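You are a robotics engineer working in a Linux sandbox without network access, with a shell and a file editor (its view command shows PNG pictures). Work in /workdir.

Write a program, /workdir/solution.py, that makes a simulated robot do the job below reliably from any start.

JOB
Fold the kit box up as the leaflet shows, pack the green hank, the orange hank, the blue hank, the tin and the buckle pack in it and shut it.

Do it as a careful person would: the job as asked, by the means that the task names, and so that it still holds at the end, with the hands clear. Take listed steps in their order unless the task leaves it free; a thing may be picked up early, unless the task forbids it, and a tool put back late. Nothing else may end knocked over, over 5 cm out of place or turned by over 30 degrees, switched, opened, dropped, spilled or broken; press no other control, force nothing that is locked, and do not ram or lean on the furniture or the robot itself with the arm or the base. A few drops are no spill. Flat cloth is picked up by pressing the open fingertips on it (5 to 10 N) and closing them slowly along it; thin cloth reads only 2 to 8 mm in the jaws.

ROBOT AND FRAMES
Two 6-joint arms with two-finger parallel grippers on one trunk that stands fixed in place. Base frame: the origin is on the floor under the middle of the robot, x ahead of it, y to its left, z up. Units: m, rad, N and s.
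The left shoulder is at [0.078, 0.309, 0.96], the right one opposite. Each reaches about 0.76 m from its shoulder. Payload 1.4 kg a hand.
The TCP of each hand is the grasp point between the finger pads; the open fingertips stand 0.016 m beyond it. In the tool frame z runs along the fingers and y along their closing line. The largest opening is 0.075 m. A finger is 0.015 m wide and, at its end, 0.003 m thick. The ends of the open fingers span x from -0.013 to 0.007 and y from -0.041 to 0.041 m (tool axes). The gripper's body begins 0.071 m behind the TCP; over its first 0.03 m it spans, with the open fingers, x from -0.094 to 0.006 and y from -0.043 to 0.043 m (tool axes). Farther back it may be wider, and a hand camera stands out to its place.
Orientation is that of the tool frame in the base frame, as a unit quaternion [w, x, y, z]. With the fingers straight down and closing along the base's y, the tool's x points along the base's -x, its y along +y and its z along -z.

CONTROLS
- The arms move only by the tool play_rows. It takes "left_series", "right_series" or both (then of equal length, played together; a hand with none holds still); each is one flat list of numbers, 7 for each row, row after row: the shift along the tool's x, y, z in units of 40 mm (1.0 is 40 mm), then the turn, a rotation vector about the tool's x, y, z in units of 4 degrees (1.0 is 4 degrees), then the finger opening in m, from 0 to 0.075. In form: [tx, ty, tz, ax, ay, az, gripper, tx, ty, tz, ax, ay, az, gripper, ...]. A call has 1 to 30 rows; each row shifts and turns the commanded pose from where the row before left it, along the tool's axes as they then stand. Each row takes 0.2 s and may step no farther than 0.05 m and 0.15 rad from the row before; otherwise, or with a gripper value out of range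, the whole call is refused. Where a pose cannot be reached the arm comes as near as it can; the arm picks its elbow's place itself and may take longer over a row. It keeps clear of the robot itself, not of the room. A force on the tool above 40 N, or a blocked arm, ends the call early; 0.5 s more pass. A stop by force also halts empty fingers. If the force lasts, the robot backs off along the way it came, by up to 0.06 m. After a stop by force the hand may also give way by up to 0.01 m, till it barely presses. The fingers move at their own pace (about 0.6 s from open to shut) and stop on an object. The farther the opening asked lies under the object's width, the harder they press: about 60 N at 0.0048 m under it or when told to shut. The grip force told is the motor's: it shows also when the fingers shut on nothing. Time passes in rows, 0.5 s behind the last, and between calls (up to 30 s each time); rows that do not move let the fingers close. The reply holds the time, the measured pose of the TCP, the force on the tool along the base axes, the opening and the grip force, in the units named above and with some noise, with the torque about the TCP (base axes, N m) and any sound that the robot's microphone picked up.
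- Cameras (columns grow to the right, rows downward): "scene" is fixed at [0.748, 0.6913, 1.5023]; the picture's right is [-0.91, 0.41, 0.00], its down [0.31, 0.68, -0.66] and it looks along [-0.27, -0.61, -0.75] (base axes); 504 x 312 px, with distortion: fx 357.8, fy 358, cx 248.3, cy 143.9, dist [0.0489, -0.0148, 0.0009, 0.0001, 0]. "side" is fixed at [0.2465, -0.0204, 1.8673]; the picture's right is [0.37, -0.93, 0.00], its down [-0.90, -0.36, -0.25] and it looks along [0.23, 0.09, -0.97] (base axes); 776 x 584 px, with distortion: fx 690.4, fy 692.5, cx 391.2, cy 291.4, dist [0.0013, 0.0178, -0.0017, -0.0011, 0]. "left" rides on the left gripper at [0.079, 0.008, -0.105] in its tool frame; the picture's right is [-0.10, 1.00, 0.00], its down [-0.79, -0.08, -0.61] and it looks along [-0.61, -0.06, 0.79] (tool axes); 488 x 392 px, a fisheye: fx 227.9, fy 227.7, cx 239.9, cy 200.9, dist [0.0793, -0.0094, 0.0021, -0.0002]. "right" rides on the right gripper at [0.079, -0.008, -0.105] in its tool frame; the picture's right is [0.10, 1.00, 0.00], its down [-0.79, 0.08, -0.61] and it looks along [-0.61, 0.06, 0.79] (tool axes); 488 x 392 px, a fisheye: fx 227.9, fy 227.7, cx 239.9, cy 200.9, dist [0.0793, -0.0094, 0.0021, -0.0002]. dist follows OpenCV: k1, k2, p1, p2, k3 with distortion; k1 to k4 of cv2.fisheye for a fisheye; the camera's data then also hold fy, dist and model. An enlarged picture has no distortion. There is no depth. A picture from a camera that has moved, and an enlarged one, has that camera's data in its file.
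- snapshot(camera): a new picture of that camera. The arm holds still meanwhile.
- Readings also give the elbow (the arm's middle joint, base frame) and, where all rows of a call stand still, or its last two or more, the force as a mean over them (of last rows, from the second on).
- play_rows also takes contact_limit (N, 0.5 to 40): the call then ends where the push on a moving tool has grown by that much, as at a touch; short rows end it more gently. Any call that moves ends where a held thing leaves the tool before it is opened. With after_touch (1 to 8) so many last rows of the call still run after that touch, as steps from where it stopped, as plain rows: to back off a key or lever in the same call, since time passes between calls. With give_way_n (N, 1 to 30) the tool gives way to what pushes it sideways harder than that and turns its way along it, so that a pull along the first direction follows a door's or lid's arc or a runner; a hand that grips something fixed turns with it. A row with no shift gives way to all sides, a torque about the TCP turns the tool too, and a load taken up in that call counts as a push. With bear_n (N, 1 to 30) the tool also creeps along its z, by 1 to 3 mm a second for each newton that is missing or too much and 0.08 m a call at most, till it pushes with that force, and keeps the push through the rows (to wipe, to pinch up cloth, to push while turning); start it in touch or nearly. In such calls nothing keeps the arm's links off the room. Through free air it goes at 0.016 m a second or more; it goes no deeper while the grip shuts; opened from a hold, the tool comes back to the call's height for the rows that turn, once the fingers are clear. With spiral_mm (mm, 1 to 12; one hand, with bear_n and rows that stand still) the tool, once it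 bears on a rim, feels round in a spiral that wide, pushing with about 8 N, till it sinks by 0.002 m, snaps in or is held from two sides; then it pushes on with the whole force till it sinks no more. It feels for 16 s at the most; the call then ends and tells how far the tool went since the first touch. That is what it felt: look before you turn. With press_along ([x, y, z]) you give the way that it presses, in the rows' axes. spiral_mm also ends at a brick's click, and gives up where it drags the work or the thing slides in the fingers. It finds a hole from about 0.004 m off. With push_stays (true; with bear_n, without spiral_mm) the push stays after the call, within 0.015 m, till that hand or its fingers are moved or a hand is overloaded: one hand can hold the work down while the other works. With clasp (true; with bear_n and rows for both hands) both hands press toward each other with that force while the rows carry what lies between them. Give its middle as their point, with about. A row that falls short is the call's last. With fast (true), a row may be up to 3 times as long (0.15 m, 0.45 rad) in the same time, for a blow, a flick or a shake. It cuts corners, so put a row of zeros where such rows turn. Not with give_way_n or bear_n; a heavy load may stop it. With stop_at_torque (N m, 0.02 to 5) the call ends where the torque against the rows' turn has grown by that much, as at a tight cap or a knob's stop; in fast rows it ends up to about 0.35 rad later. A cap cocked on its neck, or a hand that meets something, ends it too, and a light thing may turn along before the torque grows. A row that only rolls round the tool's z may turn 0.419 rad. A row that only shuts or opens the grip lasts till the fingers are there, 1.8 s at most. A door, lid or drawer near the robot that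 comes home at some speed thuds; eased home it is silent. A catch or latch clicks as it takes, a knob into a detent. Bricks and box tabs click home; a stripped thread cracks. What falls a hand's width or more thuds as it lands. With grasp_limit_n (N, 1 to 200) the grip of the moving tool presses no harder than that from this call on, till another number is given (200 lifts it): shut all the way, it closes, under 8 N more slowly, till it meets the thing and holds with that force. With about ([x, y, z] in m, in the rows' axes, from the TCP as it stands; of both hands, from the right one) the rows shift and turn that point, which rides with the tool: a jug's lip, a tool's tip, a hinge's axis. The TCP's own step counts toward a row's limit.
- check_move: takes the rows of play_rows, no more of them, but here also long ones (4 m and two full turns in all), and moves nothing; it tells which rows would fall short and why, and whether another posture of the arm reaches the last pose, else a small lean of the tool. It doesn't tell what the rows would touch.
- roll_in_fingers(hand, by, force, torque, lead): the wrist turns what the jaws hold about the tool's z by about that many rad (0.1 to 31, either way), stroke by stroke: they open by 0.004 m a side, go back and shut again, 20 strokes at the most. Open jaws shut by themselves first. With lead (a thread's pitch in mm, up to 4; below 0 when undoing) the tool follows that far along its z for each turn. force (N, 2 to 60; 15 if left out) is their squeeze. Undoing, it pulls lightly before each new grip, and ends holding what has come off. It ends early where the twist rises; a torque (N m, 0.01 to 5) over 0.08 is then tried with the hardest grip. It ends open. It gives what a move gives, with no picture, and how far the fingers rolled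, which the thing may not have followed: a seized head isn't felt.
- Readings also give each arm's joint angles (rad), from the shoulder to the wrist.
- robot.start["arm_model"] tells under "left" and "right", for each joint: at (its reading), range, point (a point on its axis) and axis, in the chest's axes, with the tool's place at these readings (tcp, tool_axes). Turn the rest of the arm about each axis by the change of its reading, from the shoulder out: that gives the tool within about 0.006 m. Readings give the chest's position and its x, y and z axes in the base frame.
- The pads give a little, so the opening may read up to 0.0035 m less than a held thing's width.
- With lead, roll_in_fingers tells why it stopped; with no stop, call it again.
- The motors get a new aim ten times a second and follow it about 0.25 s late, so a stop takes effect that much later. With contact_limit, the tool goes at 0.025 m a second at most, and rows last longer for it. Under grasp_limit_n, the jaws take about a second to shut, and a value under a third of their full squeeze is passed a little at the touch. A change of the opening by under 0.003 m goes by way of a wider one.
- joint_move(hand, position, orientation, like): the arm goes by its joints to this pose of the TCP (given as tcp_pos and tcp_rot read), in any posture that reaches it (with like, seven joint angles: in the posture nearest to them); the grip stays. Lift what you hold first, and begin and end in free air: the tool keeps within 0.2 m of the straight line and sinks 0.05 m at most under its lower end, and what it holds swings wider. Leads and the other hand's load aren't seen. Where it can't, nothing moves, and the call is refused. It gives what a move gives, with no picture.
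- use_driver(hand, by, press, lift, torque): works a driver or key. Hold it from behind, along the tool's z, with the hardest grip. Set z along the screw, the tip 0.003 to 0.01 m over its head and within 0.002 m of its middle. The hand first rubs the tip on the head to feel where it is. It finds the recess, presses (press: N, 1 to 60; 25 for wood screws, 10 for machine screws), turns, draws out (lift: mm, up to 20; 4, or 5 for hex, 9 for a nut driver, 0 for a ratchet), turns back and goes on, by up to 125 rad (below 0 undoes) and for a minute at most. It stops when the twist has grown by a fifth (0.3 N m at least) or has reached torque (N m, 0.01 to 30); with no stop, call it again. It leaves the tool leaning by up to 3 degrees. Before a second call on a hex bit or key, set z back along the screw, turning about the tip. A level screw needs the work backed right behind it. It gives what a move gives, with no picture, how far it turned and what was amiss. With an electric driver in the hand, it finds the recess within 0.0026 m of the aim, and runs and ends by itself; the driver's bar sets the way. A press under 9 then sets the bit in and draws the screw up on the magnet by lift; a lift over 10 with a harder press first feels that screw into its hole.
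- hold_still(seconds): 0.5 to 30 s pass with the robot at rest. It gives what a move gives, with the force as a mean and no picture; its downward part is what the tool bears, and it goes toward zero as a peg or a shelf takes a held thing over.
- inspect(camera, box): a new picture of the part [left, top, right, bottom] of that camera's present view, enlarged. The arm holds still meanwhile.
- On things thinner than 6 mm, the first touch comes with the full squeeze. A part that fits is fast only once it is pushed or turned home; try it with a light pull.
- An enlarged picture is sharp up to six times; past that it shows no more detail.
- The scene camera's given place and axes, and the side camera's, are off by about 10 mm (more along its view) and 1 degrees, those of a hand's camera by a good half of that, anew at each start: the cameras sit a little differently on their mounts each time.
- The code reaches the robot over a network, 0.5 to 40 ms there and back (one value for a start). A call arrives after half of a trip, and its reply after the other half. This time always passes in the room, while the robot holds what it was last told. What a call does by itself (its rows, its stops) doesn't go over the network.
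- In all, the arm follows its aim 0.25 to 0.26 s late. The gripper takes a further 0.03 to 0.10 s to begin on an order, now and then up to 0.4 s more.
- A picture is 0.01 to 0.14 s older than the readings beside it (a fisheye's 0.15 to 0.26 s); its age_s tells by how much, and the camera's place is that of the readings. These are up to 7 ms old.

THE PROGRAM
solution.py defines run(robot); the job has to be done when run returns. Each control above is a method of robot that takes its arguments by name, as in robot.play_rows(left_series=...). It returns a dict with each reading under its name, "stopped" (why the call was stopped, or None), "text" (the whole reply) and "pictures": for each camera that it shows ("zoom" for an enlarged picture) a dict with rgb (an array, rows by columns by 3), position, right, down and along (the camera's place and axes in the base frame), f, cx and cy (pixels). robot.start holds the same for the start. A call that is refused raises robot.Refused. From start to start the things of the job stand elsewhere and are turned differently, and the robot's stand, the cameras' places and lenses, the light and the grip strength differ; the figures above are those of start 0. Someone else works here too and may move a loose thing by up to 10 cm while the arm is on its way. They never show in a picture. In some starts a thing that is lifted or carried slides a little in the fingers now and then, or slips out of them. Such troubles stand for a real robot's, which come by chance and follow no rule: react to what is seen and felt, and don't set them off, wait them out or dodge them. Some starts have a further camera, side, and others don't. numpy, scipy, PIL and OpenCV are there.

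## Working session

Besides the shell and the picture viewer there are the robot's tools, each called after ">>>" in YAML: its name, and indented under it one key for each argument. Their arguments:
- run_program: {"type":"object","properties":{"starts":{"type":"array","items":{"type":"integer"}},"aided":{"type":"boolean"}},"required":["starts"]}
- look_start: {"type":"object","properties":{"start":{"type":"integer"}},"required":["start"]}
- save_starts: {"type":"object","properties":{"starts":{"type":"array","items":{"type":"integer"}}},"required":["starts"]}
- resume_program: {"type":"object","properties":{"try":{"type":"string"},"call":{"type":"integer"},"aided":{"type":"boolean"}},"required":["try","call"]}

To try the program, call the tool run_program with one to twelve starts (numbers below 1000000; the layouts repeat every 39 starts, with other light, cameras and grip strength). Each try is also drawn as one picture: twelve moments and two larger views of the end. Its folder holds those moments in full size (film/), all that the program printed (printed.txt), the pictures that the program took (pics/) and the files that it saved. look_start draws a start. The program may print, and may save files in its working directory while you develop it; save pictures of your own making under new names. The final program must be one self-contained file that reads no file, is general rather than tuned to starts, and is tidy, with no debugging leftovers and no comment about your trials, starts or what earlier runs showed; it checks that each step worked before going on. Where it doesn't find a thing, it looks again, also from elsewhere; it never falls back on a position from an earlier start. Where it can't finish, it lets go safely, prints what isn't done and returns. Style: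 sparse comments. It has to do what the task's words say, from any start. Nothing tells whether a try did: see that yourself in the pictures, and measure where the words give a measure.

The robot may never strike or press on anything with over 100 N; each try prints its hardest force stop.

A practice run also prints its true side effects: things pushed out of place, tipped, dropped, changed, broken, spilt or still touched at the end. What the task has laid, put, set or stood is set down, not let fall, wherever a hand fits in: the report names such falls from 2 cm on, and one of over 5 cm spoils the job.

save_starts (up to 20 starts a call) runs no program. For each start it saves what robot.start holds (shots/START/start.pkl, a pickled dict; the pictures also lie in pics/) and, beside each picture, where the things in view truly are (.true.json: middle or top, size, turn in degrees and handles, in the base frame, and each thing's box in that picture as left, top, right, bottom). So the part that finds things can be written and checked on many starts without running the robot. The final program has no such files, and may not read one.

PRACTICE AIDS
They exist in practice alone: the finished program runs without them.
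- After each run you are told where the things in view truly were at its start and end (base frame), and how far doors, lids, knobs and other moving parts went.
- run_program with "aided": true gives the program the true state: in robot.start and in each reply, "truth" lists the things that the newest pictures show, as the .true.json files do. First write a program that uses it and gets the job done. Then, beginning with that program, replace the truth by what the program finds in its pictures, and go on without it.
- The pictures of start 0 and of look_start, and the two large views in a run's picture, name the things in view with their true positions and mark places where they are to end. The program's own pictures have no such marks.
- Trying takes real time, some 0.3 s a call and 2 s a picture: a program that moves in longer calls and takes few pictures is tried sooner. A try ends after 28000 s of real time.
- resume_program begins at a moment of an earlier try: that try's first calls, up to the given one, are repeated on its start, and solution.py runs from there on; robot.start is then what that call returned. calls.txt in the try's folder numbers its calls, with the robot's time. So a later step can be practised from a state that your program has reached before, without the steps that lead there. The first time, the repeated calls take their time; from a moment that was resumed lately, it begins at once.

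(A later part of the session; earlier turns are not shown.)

```bash
cd /workdir; sed -i "s/D,163/D,166/" solution.py; cat src/a_geometry.py src/b_box.py
```

```text
"""Folds the kit box, packs it and shuts it."""
import itertools
from collections import namedtuple
from contextlib import contextmanager
from functools import partial

import cv2
import numpy as np
from scipy.spatial.distance import cdist
from scipy.spatial.transform import Rotation

rad, deg, norm = np.radians, np.degrees, np.linalg.norm
EX, EY, EZ = np.eye(3)
HANDS = ("left", "right")
JOINTS = [0, 1, 3, 4, 5, 6]
TABLE = 0.74
TIP = 0.016
OPEN = 0.075


class Trouble(Exception):
    pass


class Stopped(Trouble):
    pass


class Lost(Trouble):
    pass


class Moved(Trouble):
    pass


class OutOfReach(Trouble):
    pass


def mm(a):
    return np.array(a, float) / 1000


def unit(v):
    v = np.asarray(v, float)
    return v / (norm(v, axis=-1, keepdims=True) + 1e-12)


def skew(v):
    return np.array([[0, -v[2], v[1]], [v[2], 0, -v[0]], [-v[1], v[0], 0]])


def expm(v):
    return cv2.Rodrigues(np.asarray(v, float))[0]


def logm(R):
    return Rotation.from_matrix(R).as_rotvec()


def turn(axis, degrees):
    return expm(unit(axis) * rad(degrees))


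def turns(axis, angles):
    K, a = skew(axis), np.asarray(angles)[..., None, None]
    return np.eye(3) + np.sin(a) * K + (1 - np.cos(a)) * (K @ K)


def axes(z, y):
    z = unit(z)
    y = unit(y - z * np.dot(y, z))
    return np.c_[np.cross(y, z), y, z]


def wrap(a):
    return (a + np.pi) % (2 * np.pi) - np.pi


def hand_spheres(width):
    """Centre and radius of the spheres that cover a hand, in its tool frame."""
    rows = [(x, y, -90, 27) for x in (-70, -18) for y in (-29, 29)]
    rows += [(-45, 0, -125, 36), (81, 0, -108, 26), (50, 0, -115, 14), (20, 0, -120, 12)]
    for x, y, z, r in ((-38, 12, -56, 17), (-10, 11, -45, 15), (-8, 5, -20, 12), (-4, 2, -3, 9), (-3, 1.5, 10, 6)):
        rows += [(x, side * (width * 500 + y), z, r) for side in (-1, 1)]
    return mm(rows)


class Arm:
    """Kinematics of one arm as its motors read."""

    def __init__(self, model, chest):
        self.q0 = np.array(model["at"])[JOINTS]
        self.limits = np.array(model["range"])[JOINTS]
        self.points = np.array(model["point"])[JOINTS] + chest
        self.axes = unit(np.array(model["axis"])[JOINTS])
        self.p = np.array(model["tcp"]) + chest
        u, _, v = np.linalg.svd(np.array(model["tool_axes"]).T)
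        self.R = u @ v
        P, A = self.points, self.axes
        self.out = unit(np.cross(A[1], EZ))
        self.wrist = P[5] + A[5] * (A[5] @ (P[4] - P[5]))
        fore = unit(P[3] - P[2])
        bow = P[2] + 0.06 * turn(A[1], -76) @ fore
        nose = unit(P[4] - self.wrist)
        self.body = [(1, P[1] + (P[2] - P[1]) * s, 0.042) for s in (0.3, 0.55, 0.8)]
        self.body += [(2, P[2], 0.055), (2, bow, 0.055)]
        self.body += [(2, bow + (P[3] - bow) * s, 0.038) for s in (0.25, 0.45, 0.65)]
        self.body += [(2, P[3] - fore * 0.028 + np.cross(fore, A[1]) * 0.045, 0.04), (2, P[3], 0.047)]
        self.body += [(3, self.wrist + nose * 0.068, 0.035), (3, (P[3] + self.wrist) / 2 + nose * 0.05, 0.034),
                      (4, self.wrist, 0.038)]

    def fk(self, q, full=False):
        R, t, P, A = np.eye(3), np.zeros(3), [], []
        for point, axis, angle in zip(self.points, self.axes, q - self.q0):
            P.append(R @ point + t)
            A.append(R @ axis)
            E = expm(axis * angle)
            t, R = t + R @ (point - E @ point), R @ E
        pose = R @ self.p + t, R @ self.R
        return (*pose, np.array(P), np.array(A)) if full else pose

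    def jacobian(self, q):
        p, R, P, A = self.fk(q, True)
        return p, R, np.vstack([np.cross(A, p - P).T, A.T])

    def ik(self, p, R):
        """Joint angles for many poses, and how far each stays inside the joints' ranges (rad)."""
        p, R = np.reshape(p, (-1, 3)), np.reshape(R, (-1, 3, 3))
        P, A = self.points, self.axes
        wrist = p + R @ (self.R.T @ (self.wrist - self.p)) - P[0]
        swing = wrap(np.arctan2(wrist[:, 1], wrist[:, 0]) - np.arctan2(self.out[1], self.out[0]))
        back = turns(EZ, -swing)
        M = back @ R @ self.R.T

        def flat(v):
            return v @ self.out + 1j * v[..., 2]

        z = M @ A[5]
        side = A[1] @ np.cross(A[4], A[5])
        d5 = (np.arcsin(np.clip(z @ A[1], -1, 1)) - np.arcsin(A[1] @ A[5])) * np.sign(side)
        E5 = turns(A[4], d5)
        pitch = -np.angle(flat(z) / flat(E5 @ A[5]))
        rest = (turns(A[1], pitch) @ E5).transpose(0, 2, 1) @ M @ A[4]
        d6 = np.arctan2(np.cross(A[4], rest) @ A[5], rest @ A[4])
        goal = flat(np.einsum("nij,nj->ni", back, wrist) + P[0] - P[1]) - flat(self.wrist - P[3]) * np.exp(-1j * pitch)
        upper, fore = flat(P[2] - P[1]), flat(P[3] - P[2])
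        cos = (abs(goal) ** 2 - abs(upper) ** 2 - abs(fore) ** 2) / (2 * abs(upper) * abs(fore))
        d3 = np.arccos(cos.clip(-1, 1)) + np.angle(fore / upper)
        d2 = -np.angle(goal / (upper + fore * np.exp(-1j * d3)))
        middle = self.limits.mean(1)
        q = middle + wrap(self.q0 + np.c_[swing * A[0][2], d2, d3, pitch - d2 - d3, d5, d6] - middle)
        room = np.minimum(q - self.limits[:, 0], self.limits[:, 1] - q).min(1)
        return q, np.minimum(room, np.where(cos < 1, np.arccos(cos.clip(-1, 1)), 1 - cos) - 0.3)

    def refine(self, p, R, q):
        for _ in range(20):
            a, B, J = self.jacobian(q)
            miss = np.r_[p - a, 0.2 * logm(R @ B.T)]
            if norm(miss) < 5e-5:
                break
            J[3:] *= 0.2
            q = q + J.T @ np.linalg.solve(J @ J.T + 1e-4 * np.eye(6), miss)
        return q

    def spheres(self, Q, width=OPEN, laden=False):
        """Centres (pose, sphere, 3) and radii of the spheres that cover the arm and its hand."""
        Q = np.reshape(Q, (-1, 6)) - self.q0
        R, t, links = np.eye(3), np.zeros(3), []
        for point, axis, angles in zip(self.points, self.axes, Q.T):
            E = turns(axis, angles)
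            t, R = t + (R @ (point - E @ point)[..., None])[..., 0], R @ E
            links.append((R, t))
        hand = np.vstack([hand_spheres(width), mm([(x, 0, 4, 14) for x in (-33, 0, 33)])[:3 * laden]])
        parts = self.body + [(5, self.p + self.R @ s[:3], s[3]) for s in hand]
        return np.stack([links[k][0] @ c + links[k][1] for k, c, _ in parts], 1), np.array([r for *_, r in parts])


def project(camera, points):
    view = np.array([camera["right"], camera["down"], camera["along"]])
    x, y, z = np.moveaxis((np.asarray(points, float) - camera["position"]) @ view.T, -1, 0)
    k = camera.get("dist")
    if camera.get("model") == "fisheye":
        r = np.hypot(x, y) + 1e-12
        a = np.arctan2(r, z)
        scale = a * np.polyval([k[3], k[2], k[1], k[0], 1], a * a) / r
        u, v = x * scale, y * scale
    else:
        u, v = x / np.maximum(z, 1e-3), y / np.maximum(z, 1e-3)
        if k is not None:
            r2 = np.minimum(u * u + v * v, 2)
            g = np.polyval([k[4], k[1], k[0], 1], r2)
            u, v = (u * g + 2 * k[2] * u * v + k[3] * (r2 + 2 * u * u),
                    v * g + k[2] * (r2 + 2 * v * v) + 2 * k[3] * u * v)
    return np.stack([camera["f"] * u + camera["cx"], camera.get("fy", camera["f"]) * v + camera["cy"]], -1)


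# The blank, in its own frame: the origin under the middle of the base, y toward the lid.
CARD = 0.003
Panel = namedtuple("Panel", "parent pivot axis outline")


def cut_panels():
    def panel(parent, pivot, axis, outline):
        return Panel(parent, np.r_[mm(pivot), CARD / 2], np.r_[axis, 0.0], mm(outline))

    def mirrored(half):
        return half + [(-x, y) for x, y in half[::-1]]

    tabs = [(39, -193), (41, -196), (71, -196), (73, -193), (96, -193), (98.6, -141.4)]
    panels = {
        "base": panel(None, (0, 0), (0, 0), mirrored([(101.5, -81.5), (101.5, 81.5)])),
        "front wall": panel("base", (0, -81.5), (-1, 0), mirrored([(103, -135.5), (103, -81.5)])),
        "wall top": panel("front wall", (0, -134.5), (-1, 0), mirrored([(98.6, -141.4), (98.8, -134.5)])),
        "inner wall": panel("wall top", (0, -141.4), (-1, 0), mirrored(tabs)),
        "back wall": panel("base", (0, 81.5), (1, 0), mirrored([(101.5, 81.5), (101.5, 135.5)])),
        "lid": panel("back wall", (0, 134.5), (1, 0), mirrored([(98, 134.5), (98, 289)])),
        "flap": panel("lid", (0, 287.6), (1, 0), mirrored([(92.6, 287.6), (80.6, 333)]))}
    side = np.array([(101.5, -79), (154.5, -79), (154.5, 79), (101.5, 79)])
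    ear = np.array([(105, 78.3), (153, 78.3), (153, 118.5), (143, 138.2), (105, 138.2)])
    wing = np.array([(97, 141.3), (106, 143), (115.2, 149), (124.5, 159.5), (133.3, 173.5), (142, 190.8),
                     (142, 263.9), (97, 281)])
    for s, word in ((-1, "left"), (1, "right")):
        panels[f"{word} side"] = panel("base", (s * 101.5, 0), (0, -s), side * [s, 1])
        panels[f"{word} front ear"] = panel(f"{word} side", (0, -78.3), (-1, 0), ear * [s, -1])
        panels[f"{word} back ear"] = panel(f"{word} side", (0, 78.3), (1, 0), ear * [s, 1])
        panels[f"{word} wing"] = panel("lid", (s * 97, 0), (0, -s), wing * [s, 1])
    return panels


def rim(outline, step=0.006):
    """Points along an outline, each with its outward direction."""
    ends = np.roll(outline, -1, 0)
    sense = np.sign(np.sum(outline[:, 0] * ends[:, 1] - outline[:, 1] * ends[:, 0]))
    rows = []
    for a, b in zip(outline, ends):
        length, d = norm(b - a), unit(b - a)
        if length > 0.008:
            n = max(1, int(length / step))
            along = 0.002 + (np.arange(n) + 0.5) / n * (length - 0.004)
            rows += [(*(a + d * s), sense * d[1], -sense * d[0]) for s in along]
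    return np.array(rows)


def ring(outline, step=0.03):
    sides = zip(outline, np.roll(outline, -1, 0))
    points = np.vstack([np.linspace(a, b, int(norm(b - a) / step) + 1, endpoint=False) for a, b in sides])
    return np.c_[points, np.full(len(points), CARD / 2)]


PANELS = cut_panels()
CREASES = list(PANELS)[1:]
RIMS = {name: rim(p.outline) for name, p in PANELS.items()}
RINGS = {name: ring(p.outline) for name, p in PANELS.items()}
HULLS = {name: cv2.convexHull(p.outline.astype(np.float32))[:, 0].astype(float) for name, p in PANELS.items()}


def fold(angles, R=np.eye(3), t=np.zeros(3)):
    """Each panel's turn and shift for these crease angles (degrees), with the base at R, t."""
    places = {"base": (R, t)}
    for name in CREASES:
        panel = PANELS[name]
        R, t = places[panel.parent]
        E = turn(panel.axis, angles.get(name, 0))
        places[name] = R @ E, t + R @ (panel.pivot - E @ panel.pivot)
    return places


def inside(hull, points):
    d = np.roll(hull, -1, 0) - hull
    return (d[:, 0] * (points[:, None, 1] - hull[:, 1]) >= d[:, 1] * (points[:, None, 0] - hull[:, 0])).all(1)


def cast(places, eye, points):
    """The nearest panel on each ray from the eye through a point, and its distance as a share of the point's."""
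    share, who = np.full(len(points), np.inf), np.full(len(points), -1)
    for i, (name, (R, t)) in enumerate(places.items()):
        e, rays = R.T @ (eye - t), (points - eye) @ R
        for z in (0, CARD):
            s = (z - e[2]) / (rays[:, 2] + 1e-12)
            hit = (s > 0) & (s < share) & inside(HULLS[name], e[:2] + s[:, None] * rays[:, :2])
            share[hit], who[hit] = s[hit], i
    return who, share


def slabs(places):
    """The panels as blocks: axes, middle and half sizes."""
    blocks = []
    for name, (R, t) in places.items():
        low, high = np.r_[PANELS[name].outline.min(0), 0], np.r_[PANELS[name].outline.max(0), CARD]
        blocks.append((R, R @ (low + high) / 2 + t, (high - low) / 2))
    return blocks


def gaps(blocks, centres, radii):
    """For each pose, the least gap between its spheres and the blocks."""
    gap = np.full(len(centres), 1.0)
    for R, middle, half in blocks:
        d = abs((centres - middle) @ R) - half
        gap = np.minimum(gap, (norm(np.maximum(d, 0), axis=-1) + np.minimum(d.max(-1), 0) - radii).min(-1))
    return gap
```

```bash
cd /workdir; cat src/d_rig.py
```

```text
# An aim for a hand: the TCP's true pose, the opening, and the force and torque that the tool is to exert.
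Key = namedtuple("Key", "p R width push", defaults=(None, np.zeros(6)))
STIFFNESS = np.array([80, 80, 80, 10, 10, 10.0])
FRICTION_LAG = np.array([0.005, 0.014, 0.009, 0.006, 0.008, 0.008])
DOWN = axes(-EZ, EY)
TABLE_TOP = (np.eye(3), EZ * (TABLE - 0.5), np.array([2, 2, 0.5]))
TRUNK = [(np.eye(3), np.array([0, 0, 0.86]), np.array([0.158, 0.45, 0.06]))]
TRUNK += [(np.eye(3), np.array([0.06, y, 1]), np.array([0.075, 0.06, 0.12])) for y in (-0.3, 0.3)]
FOREARM, FINGERS = 7, 6


def other(hand):
    return HANDS[hand == "left"]


def between(a, b, step=0.06):
    return np.linspace(a, b, int(abs(b - a).max() / step) + 2)


def sphere_gap(ours, theirs):
    """The least gap between two sets of spheres, at any of their poses."""
    (a, r), (b, s) = ours, theirs
    return (cdist(a.reshape(-1, 3), b.reshape(-1, 3)) - np.tile(r, len(a))[:, None] - np.tile(s, len(b))).min()


class Rig:
    """Moves the arms along joint paths, leading the soft joints by their friction and by the force wanted."""

    def __init__(self, robot):
        self.robot = robot
        chest = np.array(robot.start["chest position"])
        self.arms = {h: Arm(robot.start["arm_model"][h], chest) for h in HANDS}
        self.world = World(self.arms)
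        self.q, self.furniture, self.loose, self.astray, self.laden = {}, [], {}, set(), set()
        self.note(robot.start)
        self.aim = dict(self.q)
        self.lead, self.bend, self.push = ({h: np.zeros(6) for h in HANDS} for _ in range(3))
        self.width = {h: min(OPEN, robot.start[h + "_width"]) for h in HANDS}

    def note(self, reply):
        self.reply = reply
        for h in HANDS:
            R = Rotation.from_quat(np.roll(reply[h + "_tcp_rot"], -1)).as_matrix()
            self.q[h] = self.arms[h].refine(reply[h + "_tcp_pos"], R, np.array(reply[h + "_joint angles"])[JOINTS])

    def pose(self, hand):
        return self.world.tool(hand, self.q[hand])

    def tip(self, hand):
        p, R = self.pose(hand)
        return p + R[:, 2] * TIP

    def opening(self, hand):
        return self.reply[hand + "_width"]

    def view(self, hand):
        picture = self.robot.snapshot(camera=hand)["pictures"][hand]
        p, R = self.arms[hand].fk(self.q[hand])
        far = other(hand)
        centres, radii = self.arms[far].spheres(self.q[far] + self.world.errors(far)[:6], self.opening(far))
        return {**picture, "hand": hand, "q": self.q[hand], "mount": R.T @ (picture["position"] - p),
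                "arm": (centres[0], radii + 0.006), "opening": self.opening(hand),
                "axes": R.T @ np.c_[picture["right"], picture["down"], picture["along"]]}

    def sent(self, hand):
        return self.aim[hand] + self.lead[hand] + self.bend[hand]

    def bending(self, hand, q, push):
        return self.arms[hand].jacobian(q)[2].T @ push / STIFFNESS if push.any() else np.zeros(6)

    def series(self, hand, Q, widths):
        poses = [self.arms[hand].fk(q) for q in Q]
        return np.array([[*(R.T @ (b - a) / 0.04), *(logm(R.T @ B) / rad(4)), np.clip(w, 0, OPEN)]
                         for (a, R), (b, B), w in zip(poses, poses[1:], widths)]).round(5)

    def send(self, sent, widths, **options):
        """Plays the steps between these joint aims, split where they are too long for a row."""
        scale = 3 if options.get("fast") else 1
        while len(next(iter(widths.values()))):
            rows = {h: self.series(h, sent[h][:31], widths[h]) for h in sent}
            long = np.flatnonzero(np.any([(norm(r[:, :3], axis=1) > 1.24 * scale) |
                                          (norm(r[:, 3:6], axis=1) > 2.13 * scale) for r in rows.values()], 0))
            if len(long):
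                sent = {h: np.insert(Q, long + 1, (Q[long] + Q[long + 1]) / 2, 0) for h, Q in sent.items()}
                widths = {h: np.insert(w, long, w[long]) for h, w in widths.items()}
                continue
            self.note(self.robot.play_rows(**{h + "_series": r.ravel().tolist() for h, r in rows.items()}, **options))
            why = self.reply["stopped"] or ("short" in self.reply["text"] and "an arm fell short of its aim")
            if why:
                log("WHY", [l for l in self.reply["text"].split("\n") if not l.startswith(("left", "right", "chest", "t:")) or "short" in l])
                for h in rows:
                    self.aim[h] = self.q[h]
                    self.lead[h], self.bend[h], self.push[h] = np.zeros((3, 6))
                    self.astray.add(h)
                raise Stopped(why)
            sent, widths = {h: Q[30:] for h, Q in sent.items()}, {h: w[30:] for h, w in widths.items()}

    def realign(self, hand):
        """After a stop the arm's command is unknown; a joint move in free air sets it anew."""
        p, R = self.arms[hand].fk(self.sent(hand))
        try:
            self.note(self.robot.joint_move(hand=hand, position=p.tolist(), like=np.insert(self.q[hand], 2, 0).tolist(),
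                                            orientation=np.roll(Rotation.from_matrix(R).as_quat(), 1).tolist()))
            self.astray.discard(hand)
        except self.robot.Refused as refusal:
            log("realign", refusal)

    def play(self, paths, **options):
        """Plays each hand's rows of joint angles, opening and push."""
        count = max(map(len, paths.values()))
        sent, widths = {}, {}
        for h, path in paths.items():
            path = path + path[-1:] * (count - len(path))
            sent[h], widths[h] = [self.sent(h)], np.array([row[1] for row in path], float)
            for q, self.width[h], self.push[h] in path:
                self.lead[h] = np.clip(self.lead[h] + 3 * (q - self.aim[h]), -FRICTION_LAG, FRICTION_LAG)
                self.aim[h], self.bend[h] = q, self.bending(h, q, self.push[h])
                sent[h].append(self.sent(h))
        self.send({h: np.array(Q) for h, Q in sent.items()}, widths, **options)

    def line(self, hand, keys, speed=0.12, spin=0.5):
        """Rows along straight pieces through the keys."""
        q, width, push, rows = self.aim[hand], self.width[hand], self.push[hand], []
        p, R = self.world.tool(hand, q)
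        for key in keys:
            twist, before, after = logm(key.R @ R.T), width, width if key.width is None else key.width
            seconds = max(norm(key.p - p) / speed, norm(twist) / spin, norm(key.push - push) / 25)
            n = max(1, round(seconds / 0.2 + 0.3))
            for s in np.arange(1, n + 1) / n:
                q = self.world.readings(hand, p + (key.p - p) * s, expm(twist * s) @ R, q)
                wanted = before + (after - before) * s
                if s == 1 or min(abs(wanted - width), abs(wanted - after)) > 0.0032:
                    width = wanted
                rows.append((q, width, push + (key.push - push) * s))
            p, R, push = key.p, key.R, key.push
        return rows

    def steps(self, hand, keys):
        """One row for each key."""
        q, rows = self.aim[hand], []
        for key in keys:
            q = self.world.readings(hand, key.p, key.R, q)
            rows.append((q, key.width, key.push))
        return rows

    def move(self, hand, keys, speed=0.12, spin=0.5, rest=0, **options):
        rows = self.line(hand, keys, speed, spin)
        self.play({hand: rows + rows[-1:] * rest}, **options)

    def settle(self, hand, tolerance=0.0015):
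        """Trims the lead until the arm, in free air, stands at its aim."""
        for _ in range(2):
            arm, miss, lead = self.arms[hand], self.aim[hand] - self.q[hand], self.lead[hand]
            if norm(arm.fk(self.aim[hand])[0] - arm.fk(self.q[hand])[0]) < tolerance:
                return
            before = self.sent(hand)
            trimmed = np.where(miss * lead > 0, lead + 0.8 * miss, np.sign(miss) * FRICTION_LAG * 0.8)
            self.lead[hand] = np.where(abs(miss) < 0.0012, lead, trimmed).clip(-2 * FRICTION_LAG, 2 * FRICTION_LAG)
            self.send({hand: np.array([before, self.sent(hand)])}, {hand: np.array([self.width[hand]])})

    def obstacles(self):
        return [TABLE_TOP, *self.furniture, *self.loose.values()]

    def clearance(self, hand, Q, width, blocks):
        centres, radii = self.arms[hand].spheres(Q + self.world.errors(hand)[:6], width, hand in self.laden)
        return np.minimum(gaps(blocks, centres, radii), gaps(TRUNK, centres[:, FOREARM:], radii[FOREARM:]) + 0.015)

    def apart(self, left, right, widths=(OPEN, OPEN)):
        """The gap between the arms at each pair of joint angles."""
        (a, r), (b, s) = self.arms["left"].spheres(left, widths[0]), self.arms["right"].spheres(right, widths[1])
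        return (norm(a[:, :, None] - b[:, None], axis=3) - r[:, None] - s).min((1, 2))

    def solve(self, hand, key):
        q = self.arms[hand].ik(key.p, key.R)[0][0] - self.world.errors(hand)[:6]
        return self.world.readings(hand, key.p, key.R, q)

    def parked(self, hand):
        side = 1 if hand == "left" else -1
        return Key(np.array([0.33, side * 0.32, TABLE + 0.23]), turn(EY, -15) @ DOWN)

    def lifted(self, hand, q):
        """The postures in reach that hold the hand higher."""
        p, R = self.arms[hand].fk(q)
        shifts = [EZ * z - R[:, 2] * z / 2 for z in (0.03, 0.06, 0.1)] + [EZ * 0.02 - R[:, 2] * 0.1]
        Q, room = self.arms[hand].ik(p + shifts, [R] * 4)
        return list(Q[room > 0.02])

    def route(self, hand, goal, width, alone):
        """The shortest clear way to these joint angles, as a chain of postures."""
        start, blocks, far = self.aim[hand], self.obstacles() + slabs(self.world.places()), other(hand)

        def lifted(q):
            return [[]] + [[above] for above in self.lifted(hand, q)]

        def cost(chain):
            return sum(abs(b - a).max() + 0.1 for a, b in zip(chain, chain[1:]))

        def clearance(Q):
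            gap, poses = self.clearance(hand, Q, width, blocks), {hand: Q, far: self.aim[far]}
            return np.minimum(gap, self.apart(poses["left"], poses["right"], (width, width))) if alone else gap

        park = self.solve(hand, self.parked(hand))
        middles = [[], [(start + goal) / 4 + park / 2], [np.r_[park[:5], (start[5] + goal[5]) / 2]], [park]]
        chains = [[start, *a, *m, *b, goal] for a in lifted(start) for m in middles for b in lifted(goal)]
        ends = clearance(np.array([start, goal]))
        best = -1, None
        for chain in sorted(chains, key=cost):
            Q = np.vstack([between(a, b) for a, b in zip(chain, chain[1:])])
            away = abs(Q[:, None] - [start, goal]).max(2)
            slack = (clearance(Q) - np.minimum(0.035, (ends - 0.003 + 0.05 * away).min(1))).min()
            if slack >= 0:
                return chain
            best = max(best, (slack, chain), key=lambda pair: pair[0])
        if best[0] < -0.02:
            raise Trouble(f"no clear way for the {hand} hand")
        return best[1]

    def pace(self, hand, chain, speed):
        rows = []
        for a, b in zip(chain, chain[1:]):
            steps = self.series(hand, np.linspace(a, b, 9), np.zeros(8))
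            n = max(norm(steps[:, :3], axis=1).max(), norm(steps[:, 3:6], axis=1).max() / 2) * 8 / speed
            rows += list(np.linspace(a, b, int(n) + 2)[1:])
        return rows

    def go(self, goals, speed=1.6):
        """Takes the hands through free air to these keys, together or one behind the other."""
        for h in sorted(self.astray & set(goals)):
            self.realign(h)
        widths = {h: self.width[h] if h not in goals or goals[h].width is None else goals[h].width for h in HANDS}
        ways = {h: [self.aim[h]] for h in HANDS}
        for h, key in goals.items():
            chain = self.route(h, self.solve(h, key), max(widths[h], self.width[h]), len(goals) == 1)
            ways[h] = self.pace(h, chain, speed)
        for wait, first in itertools.product((0, 3, 6, 12, 30), HANDS):
            late = other(first)
            timed = {first: ways[first], late: [self.aim[late]] * min(wait, len(ways[first])) + ways[late]}
            count = max(map(len, timed.values()))
            timed = {h: np.array(Q + Q[-1:] * (count + 2 - len(Q))) for h, Q in timed.items()}
            gap = self.apart(*(timed[h] + self.bend[h] for h in HANDS), [widths[h] for h in HANDS])
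            if len(goals) == 1 or gap.min() > min(0.02, gap[0] - 0.004, gap[-1] - 0.004):
                paths = {h: [(q, widths[h], np.zeros(6)) for q in timed[h]] for h in goals}
                return self.play(paths, **({"fast": True} if speed > 1 else {}))
        if all(norm(self.pose(h)[0] - self.parked(h).p) < 0.05 for h in goals):
            raise Trouble("the arms are in each other's way")
        for h in goals:
            self.go({h: self.parked(h)}, speed)
        self.go(goals, speed)

    def rate(self, hand, keys, blocks, beside=None):
        """The true and the sent joint angles for these keys, and their margin to limits and obstacles (1 is ample)."""
        arm, e = self.arms[hand], self.world.errors(hand)
        true, room = arm.ik([k.p - e[10:13] for k in keys], [k.R for k in keys])
        if room.min() < -0.05:
            return None, room.min() - 1
        bend = np.array([self.bending(hand, q, k.push) for q, k in zip(true, keys)])
        sent = true - e[:6] + bend
        room = min(room.min() + 0.05, (sent - arm.limits[:, 0]).min(), (arm.limits[:, 1] - sent).min())
        width = max(k.width or 0 for k in keys)
        centres, radii = arm.spheres(true, width)
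        gap = min(gaps(blocks, centres[:, :-FINGERS - 2], radii[:-FINGERS - 2]).min(),
                  gaps(self.furniture, centres, radii).min())
        Q = np.stack([true, sent])
        centres, radii = arm.spheres(Q, width)
        gap = min(gap, gaps(TRUNK, centres[:, FOREARM:], radii[FOREARM:]).min() - 0.007)
        for mine, theirs in zip(Q, () if beside is None else beside):
            order = 1 if hand == "left" else -1
            gap = min(gap, self.apart(*(mine, theirs)[::order], (min(width, 0.05), 0)[::order]).min() - 0.012)
        return Q, min((room - 0.04) / 0.2, gap / 0.02, 1)
```

```bash
cd /workdir; sed -n 1,330p src/f_fold.py
```

```text
# A way to do something: its cost, the hand, a function that gives its keys, and the stroke it belongs to.
Plan = namedtuple("Plan", "cost hand keys stroke", defaults=(None,))
# For each wall that lies flat at first: its height, and the middle and half length of its straight edge (mm).
WALLS = {"side": (53, 0, 55), "wing": (45, 227, 22), "flap": (45.4, 0, 55), "top": (58.5, 0, 22)}
FRONT = ("front wall", "wall top", "inner wall")
LID = ("back wall", "lid", "flap", "left wing", "right wing")
PIN_FORCE, PIN_GRIP, HOLD_FORCE = 27, 15, 18
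GRIP_FOLD = 132


def fingertip(point, R, width=0.0, force=np.zeros(3), offset=np.zeros(3)):
    """The key that puts the middle of the fingertips, or the place that far beside it, at a point."""
    lever = R[:, 2] * TIP + offset
    return Key(point - lever, R, width, np.r_[force, np.cross(lever, force)])


def raised(key, height):
    return Key(key.p + EZ * height, key.R, key.width)


def backed(key, distance):
    return Key(key.p - key.R[:, 2] * distance, key.R, key.width)


def upright(yaw, lean=0, toward=EX):
    """A hand that points down, turned by yaw, its wrist leaning toward a direction."""
    return turn(np.cross(EZ, toward), lean) @ turn(EZ, yaw) @ DOWN


def abreast(point, R, edges, out):
    """Shifts the shut fingers' tip along a level direction until the hand just touches one of these edges."""
    spheres = hand_spheres(0.0)
    d = (point + (spheres[:, :3] - EZ * TIP) @ R.T)[:, None] - np.array(edges)
    half = (spheres[:, 3:] - 0.002) ** 2 - d[..., 2] ** 2
    return point + out * np.where(half > 0, np.sqrt(abs(half)) - d @ out, -0.01).max()


STANCES = [(lean, upright(yaw, lean, turn(EZ, way) @ EX)) for yaw in range(0, 360, 30)
           for lean, way in [(0, 0), *itertools.product((15, 30), range(0, 360, 90))]]


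def crease_frame(world, name, along):
    """A place on a flat panel's crease, the way out from it, and the height of the wall beyond."""
    (R, t), panel = world.frame(), PANELS[name]
    height, middle, half = mm(WALLS[name.split()[-1]])
    origin = panel.pivot * [1, 1, 0] + abs(panel.axis) * (middle + along * half)
    return R @ origin + t, R @ np.cross(EZ, panel.axis), height


class Stroke:
    """One finger pins the card behind a crease; the other grips the wall's edge and lifts it as the hand tilts.

    Once the wall stands steeply between the fingers, the edge slides on the pad and the closing grip folds it over.
    """

    def __init__(self, world, name, along, flip, lean, tilt):
        self.world, self.name, self.along, self.flip, self.lean, self.tilt = world, name, along, flip, lean, tilt
        self.height, angles = crease_frame(world, name, along)[2], world.angles()
        start = angles[name] + (angles["inner wall"] if name == "wall top" else 0)
        self.first = np.interp(start, (6, 16), (-2.5, 2))
        self.reach = self.height * np.cos(rad(start)) + CARD / 2 * np.sin(rad(start))
        self.rise = self.height * np.sin(rad(start)) - CARD / 2
        self.pin = np.clip(OPEN - self.reach - 0.007, 0.009, 0.04)
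        self.shut = max(0.004, self.pin * np.sin(rad(GRIP_FOLD)) / np.sin(rad(GRIP_FOLD - tilt)))

    def stuck_angle(self, tilt):
        shift = self.pin * (np.sin(rad(tilt)) - np.sin(rad(self.first))) - self.reach * np.sin(rad(self.first))
        return tilt + deg(np.arcsin(min(1, (self.rise + CARD / 2 + shift) / self.height)))

    def slides(self, tilt):
        return self.stuck_angle(tilt) - tilt > 45

    def span(self, tilt):
        stuck = self.pin * np.cos(rad(tilt)) + self.height * np.cos(rad(self.stuck_angle(tilt) - tilt))
        return self.shut if self.slides(tilt) and tilt > 0.6 * self.tilt else stuck

    def key(self, tilt, span, width=None, up=0.0, back=0.0, force=PIN_FORCE, heel=False):
        crease, out, _ = crease_frame(self.world, self.name, self.along)
        closing = out * np.cos(rad(tilt)) + EZ * np.sin(rad(tilt))
        tool = turn(closing, self.lean) @ axes(out * np.sin(rad(tilt)) - EZ * np.cos(rad(tilt)), closing * self.flip)
        point = crease - out * self.pin + EZ * (CARD + up) - tool[:, 2] * back
        key = fingertip(point, tool, span if width is None else width, -EZ * force, -closing * span / 2)
        share = 0.35 if heel and self.rise < 0.005 else 0
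        return key._replace(push=key.push + np.r_[0, 0, 0, np.cross(closing * span * share, -EZ * force)])

    def keys(self):
        return [self.key(self.first, OPEN, up=self.rise + 0.025, force=0), self.key(self.first, OPEN),
                *(self.key(t, self.span(t)) for t in (self.tilt / 2, self.tilt)),
                self.key(self.tilt * 0.6, OPEN, back=0.05, force=0)]


class Folder(Rig):
    def __init__(self, robot):
        super().__init__(robot)
        self.table, self.chosen, self.shunned = WORKTOP, [], []

    def look(self, hand):
        """Brings the box's model up to date with a new picture."""
        view = self.view(hand)
        matched = self.world.fit(view)
        self.seen(view, matched)
        if matched < 0.5 and self.world.clash(view) > 0.1:
            raise Lost("the box is not as expected")
        return view

    def check(self, hand):
        """A last look before a plan is carried out."""
        before = self.world.place()
        self.look(hand)
        if (abs(self.world.place() - before) > (0.025, 0.025, 0.12)).any():
            raise Moved("the box has moved")

    def angle(self, name):
        return self.world.angles()[name]

    def seen(self, view, matched):
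        pass

    def trace(self, *_):
        pass

    def wait(self, seconds):
        self.note(self.robot.hold_still(seconds=seconds))

    @contextmanager
    def touching(self, hand):
        """Work on the card, which may shift it; after a stop the hand eases its grip and draws back."""
        entry = self.aim[hand]
        try:
            yield
        except Stopped as why:
            log("stopped", why)
            self.trace("stop", None)
            self.shunned += self.chosen
            self.withdraw(hand, entry)
        self.world.loosen(0.004, 1.2)

    def withdraw(self, hand, *on):
        q, width = self.q[hand], min(OPEN, self.opening(hand) + 0.02)
        chain = [q, *self.lifted(hand, q)[:2][-1:], *on]
        way = [q] * 4 + self.pace(hand, chain, 0.6) + chain[-1:] * 2
        self.play({hand: [(q, width, np.zeros(6)) for q in way]})
        if hand in self.astray:
            self.realign(hand)

    def at(self, x, y, z):
        """A point given in mm in the box's frame."""
        R, t = self.world.frame()
        return R @ mm([x, y, z]) + t

    def borne(self, point):
        return point[0] > self.table[0, 0] + 0.012

    def blocks(self, *without):
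        return self.obstacles() + slabs({n: p for n, p in self.world.places().items() if n not in without})

    def ranked(self, plans, blocks, beside=None):
        """The plans that keep clear of joint limits and obstacles, best first, each with its joint angles."""
        waiting = []
        for plan in sorted(plans, key=lambda plan: plan.cost):
            while waiting and waiting[0][0].cost <= plan.cost:
                yield waiting.pop(0)
            Q, margin = self.rate(plan.hand, plan.keys(), blocks, beside)
            if margin > 0:
                travel = abs(Q[0, 0] - self.aim[plan.hand]).max()
                failures = sum(hand == plan.hand and abs(q - Q[0, 0]).max() < 0.2 for hand, q in self.shunned)
                waiting.append((plan._replace(cost=plan.cost + 2 * (1 - margin) + 0.2 * travel + failures), Q))
                waiting.sort(key=lambda entry: entry[0].cost)
        yield from waiting

    def adopt(self, plan):
        """Notes how a plan starts, so that another is preferred if it fails."""
        self.chosen.append((plan.hand, self.solve(plan.hand, plan.keys()[0])))
        return plan

    def choose(self, plans, blocks, what, beside=None):
        for plan, _ in self.ranked(plans, blocks, beside):
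            return self.adopt(plan)
        raise OutOfReach(f"no way to reach {what}")

    def lift_edge(self, name):
        plans = []
        for along, flip, lean, tilt in itertools.product((0, -1, 1), (1, -1), (0, -20, 20), (48, 41, 34, 27, 20)):
            stroke = Stroke(self.world, name, along, flip, lean, tilt)
            wanted = 34 if stroke.rise < 0.005 or stroke.pin > 0.032 else 48
            cost = abs(tilt - wanted) / 12 + 0.2 * abs(along) + abs(lean) / 50
            crease, out, _ = crease_frame(self.world, name, along)
            if self.borne(crease - out * stroke.pin):
                plans += [Plan(cost, hand, stroke.keys, stroke) for hand in HANDS]
        _, hand, _, stroke = self.choose(plans, self.blocks(name), f"the {name}")
        self.go({hand: stroke.keys()[0], other(hand): self.parked(other(hand))})
        self.check(hand)
        first, slides = stroke.first, stroke.slides(stroke.tilt)
        angle = 0.54 * (120 if slides else stroke.stuck_angle(stroke.tilt)) - 4
        back = stroke.tilt if slides else next(t for t in np.arange(first, 50) if stroke.stuck_angle(t) > angle)
        tilts = [*np.linspace(first, stroke.tilt, 5), *[stroke.tilt] * 9, *np.linspace(stroke.tilt, back, 5)[1:]]
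        with self.touching(hand):
            landed = stroke.key(first, OPEN, force=0)
            self.move(hand, [stroke.key(first, OPEN, up=0.006, force=0), landed, landed,
                             stroke.key(first, OPEN, force=24, heel=True),
                             stroke.key(first, stroke.span(first), 0.02, force=24, heel=True)], rest=4, grasp_limit_n=14)
            self.trace("gripped", hand, stroke)
            keys = [stroke.key(t, stroke.span(t), stroke.shut) for t in tilts]
            keys += [stroke.key(back, OPEN, force=force) for force in (20, 18, 10, 0)]
            self.play({hand: self.steps(hand, keys)}, grasp_limit_n=PIN_GRIP, fast=True)
            self.move(hand, [stroke.key(back, OPEN, back=0.035, force=0), stroke.key(15, OPEN, up=0.07, force=0)],
                      0.2, 0.7, rest=2)
        if name == "wall top":
            self.world.expect(name, 0.2 * angle, 3)
            self.world.expect("inner wall", 0.8 * angle, 10)
        else:
            self.world.expect(name, angle, 12)
        self.look(hand)
        self.trace("after", hand)

    def holds(self, spots):
        """Plans to press the card down at one of these spots (mm)."""
        def keys(spot, R):
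            return [fingertip(self.at(*spot, 3), R, force=-EZ * HOLD_FORCE)]

        return [Plan(0.15 * i + lean / 60, hand, partial(keys, spot, R))
                for i, spot in enumerate(spots) if self.borne(self.at(*spot, 0))
                for lean, R in STANCES for hand in HANDS]

    def partners(self, plans):
        """The feasible plans with their spheres; the fingers above their tips have to be clear too."""
        blocks, found = self.blocks(), []
        for plan, Q in self.ranked(plans, blocks):
            centres, radii = self.arms[plan.hand].spheres(Q, 0.0)
            if gaps(blocks, centres[:1, -8:-4], radii[-8:-4])[0] > 0.006:
                found.append((plan, (centres, radii)))
        return found

    def partner(self, hand, Q, partners):
        """The cheapest partner that keeps clear of this hand's postures, with its cost."""
        spheres, best = self.arms[hand].spheres(Q, 0.05), (np.inf, None)
        for plan, theirs in partners:
            if plan.hand != hand and plan.cost < best[0]:
                gap = sphere_gap(spheres, theirs)
                cost = plan.cost + max(0, 2 - gap / 0.015)
                if gap > 0.008 and cost < best[0]:
                    best = cost, plan
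        return best

    def pair(self, plans, blocks, spots, what):
        """The best plan for which the other hand can hold the card down, and that hold."""
        holds, best = self.partners(self.holds(spots)), (np.inf, None, None)
        for plan, Q in itertools.islice(self.ranked(plans, blocks), 40):
            if plan.cost > best[0]:
                break
            cost, hold = self.partner(plan.hand, Q, holds)
            if plan.cost + cost < best[0]:
                best = plan.cost + cost, plan, hold
        if best[1] is None:
            raise OutOfReach(f"no way to reach {what} with both hands")
        return self.adopt(best[1]), self.adopt(best[2])

    def assisted(self, plans, blocks, spots, what):
        """Takes a hand to the start of the best plan, with the other one pressing the card down."""
        for holder in (h for h in HANDS if self.push[h].any()):
            tip = self.tip(holder)
            if min(norm(self.at(*spot, 3) - tip) for spot in spots) < 0.025:
                beside = np.array([[self.aim[holder]], [self.sent(holder)]])
                for plan, _ in self.ranked([p for p in plans if p.hand != holder and p.cost < 1], blocks, beside):
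                    self.go({plan.hand: self.adopt(plan).keys()[0]})
                    self.check(plan.hand)
                    return plan
            self.let_go(holder)
        plan, hold = self.pair(plans, blocks, spots, what)
        self.go({hold.hand: raised(hold.keys()[0], 0.07), plan.hand: plan.keys()[0]})
        self.check(hold.hand)
        pressed = hold.keys()[0]
        self.move(hold.hand, [raised(pressed, 0.006), raised(pressed, 0), pressed], 0.15)
        self.world.loosen(0.002, 0.5)
        self.check(plan.hand)
        return plan

    def overfold_keys(self, name, goal, along, R):
        """The shut fingers push a half raised wall over, and follow it as it springs back."""
        crease, out, height = crease_frame(self.world, name, along)
        start = self.world.angles()[name]

        def key(angle, gap=0.0, radial=0.0, tangential=0.0):
            a = rad(angle)
            up, on = out * np.cos(a) + EZ * np.sin(a), EZ * np.cos(a) - out * np.sin(a)
            lap = min(0.018, height * np.sin(rad(min(start, 90))) - 0.003)
            beside = height * up + R[:, 2] * lap + out * (0.008 + gap)
            over = (height - lap + 0.002) * up - on * (0.004 + gap)
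            share = np.clip((angle - 80) / 40, 0, 1)
            point = crease + EZ * CARD / 2 + beside * (1 - share) + over * share
            return fingertip(point, R, 0.0, on * tangential - up * radial)

        first = key(start, 0.012)
        keys = [key(a, 0, np.interp(a, (15, 45, 90), (9, 5, 0)), np.interp(a, (15, 45, 120, 160), (2, 4, 5, 9)))
                for a in np.interp(range(8), (0, 3, 7), (start, 80, goal))]
        back = np.linspace(goal, 0.56 * goal - 21, 4)
        last = key(back[3], 0.006)
        return [raised(first, 0.04), first, *keys, key(back[1]), key(back[2]), last, raised(last, 0.04)]

    def overfold(self, name, goal, hold):
        parent = PANELS[name].parent
        s = np.sign(PANELS[name].pivot[0])
        spots = [(-20 * s, 60), (-20 * s, -60), (-55 * s, 0), (0, 115)] if parent == "base" else \
            [(-20 * s, 160), (-55 * s, 200), (-20 * s, 250), (40, 160), (-40, 160)]
        plans = [Plan(lean / 25 + 0.2 * abs(along), hand, partial(self.overfold_keys, name, goal, along, R))
                 for hand in HANDS for lean, R in STANCES for along in (0, -1, 1)]
        moving = [n for n in PANELS if name in (n, PANELS[n].parent)]
        plan = self.assisted(plans, self.blocks(*moving), spots, f"the {name}")
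        hand, keys = plan.hand, plan.keys()
        log("overfold", name, hand, plan.cost, plan.keys.args[2])
        with self.touching(hand):
            self.move(hand, keys[1:-4], 0.08, rest=hold)
            self.trace("over", None)
            self.move(hand, keys[-4:], 0.1, rest=2)
        self.world.expect(name, 0.54 * goal - 3, 15)
        self.look(hand)
        self.trace("after", hand)

    def let_go(self, hand):
        here = Key(*self.world.tool(hand, self.aim[hand]))
        self.move(hand, [here, raised(here, 0.07)], 0.2, rest=2)

    def twist_keys(self, name, flip, outward, sideways):
        """One finger backs the side from within, next to the crease, while the other bends the ear in."""
        (R, t), angles, panel = self.world.frame(), self.world.angles(), PANELS[name]
        s, end = np.sign(panel.outline[0])
        tilt = R @ turn(EX, -end * outward) @ turn(EY, sideways) @ R.T
```

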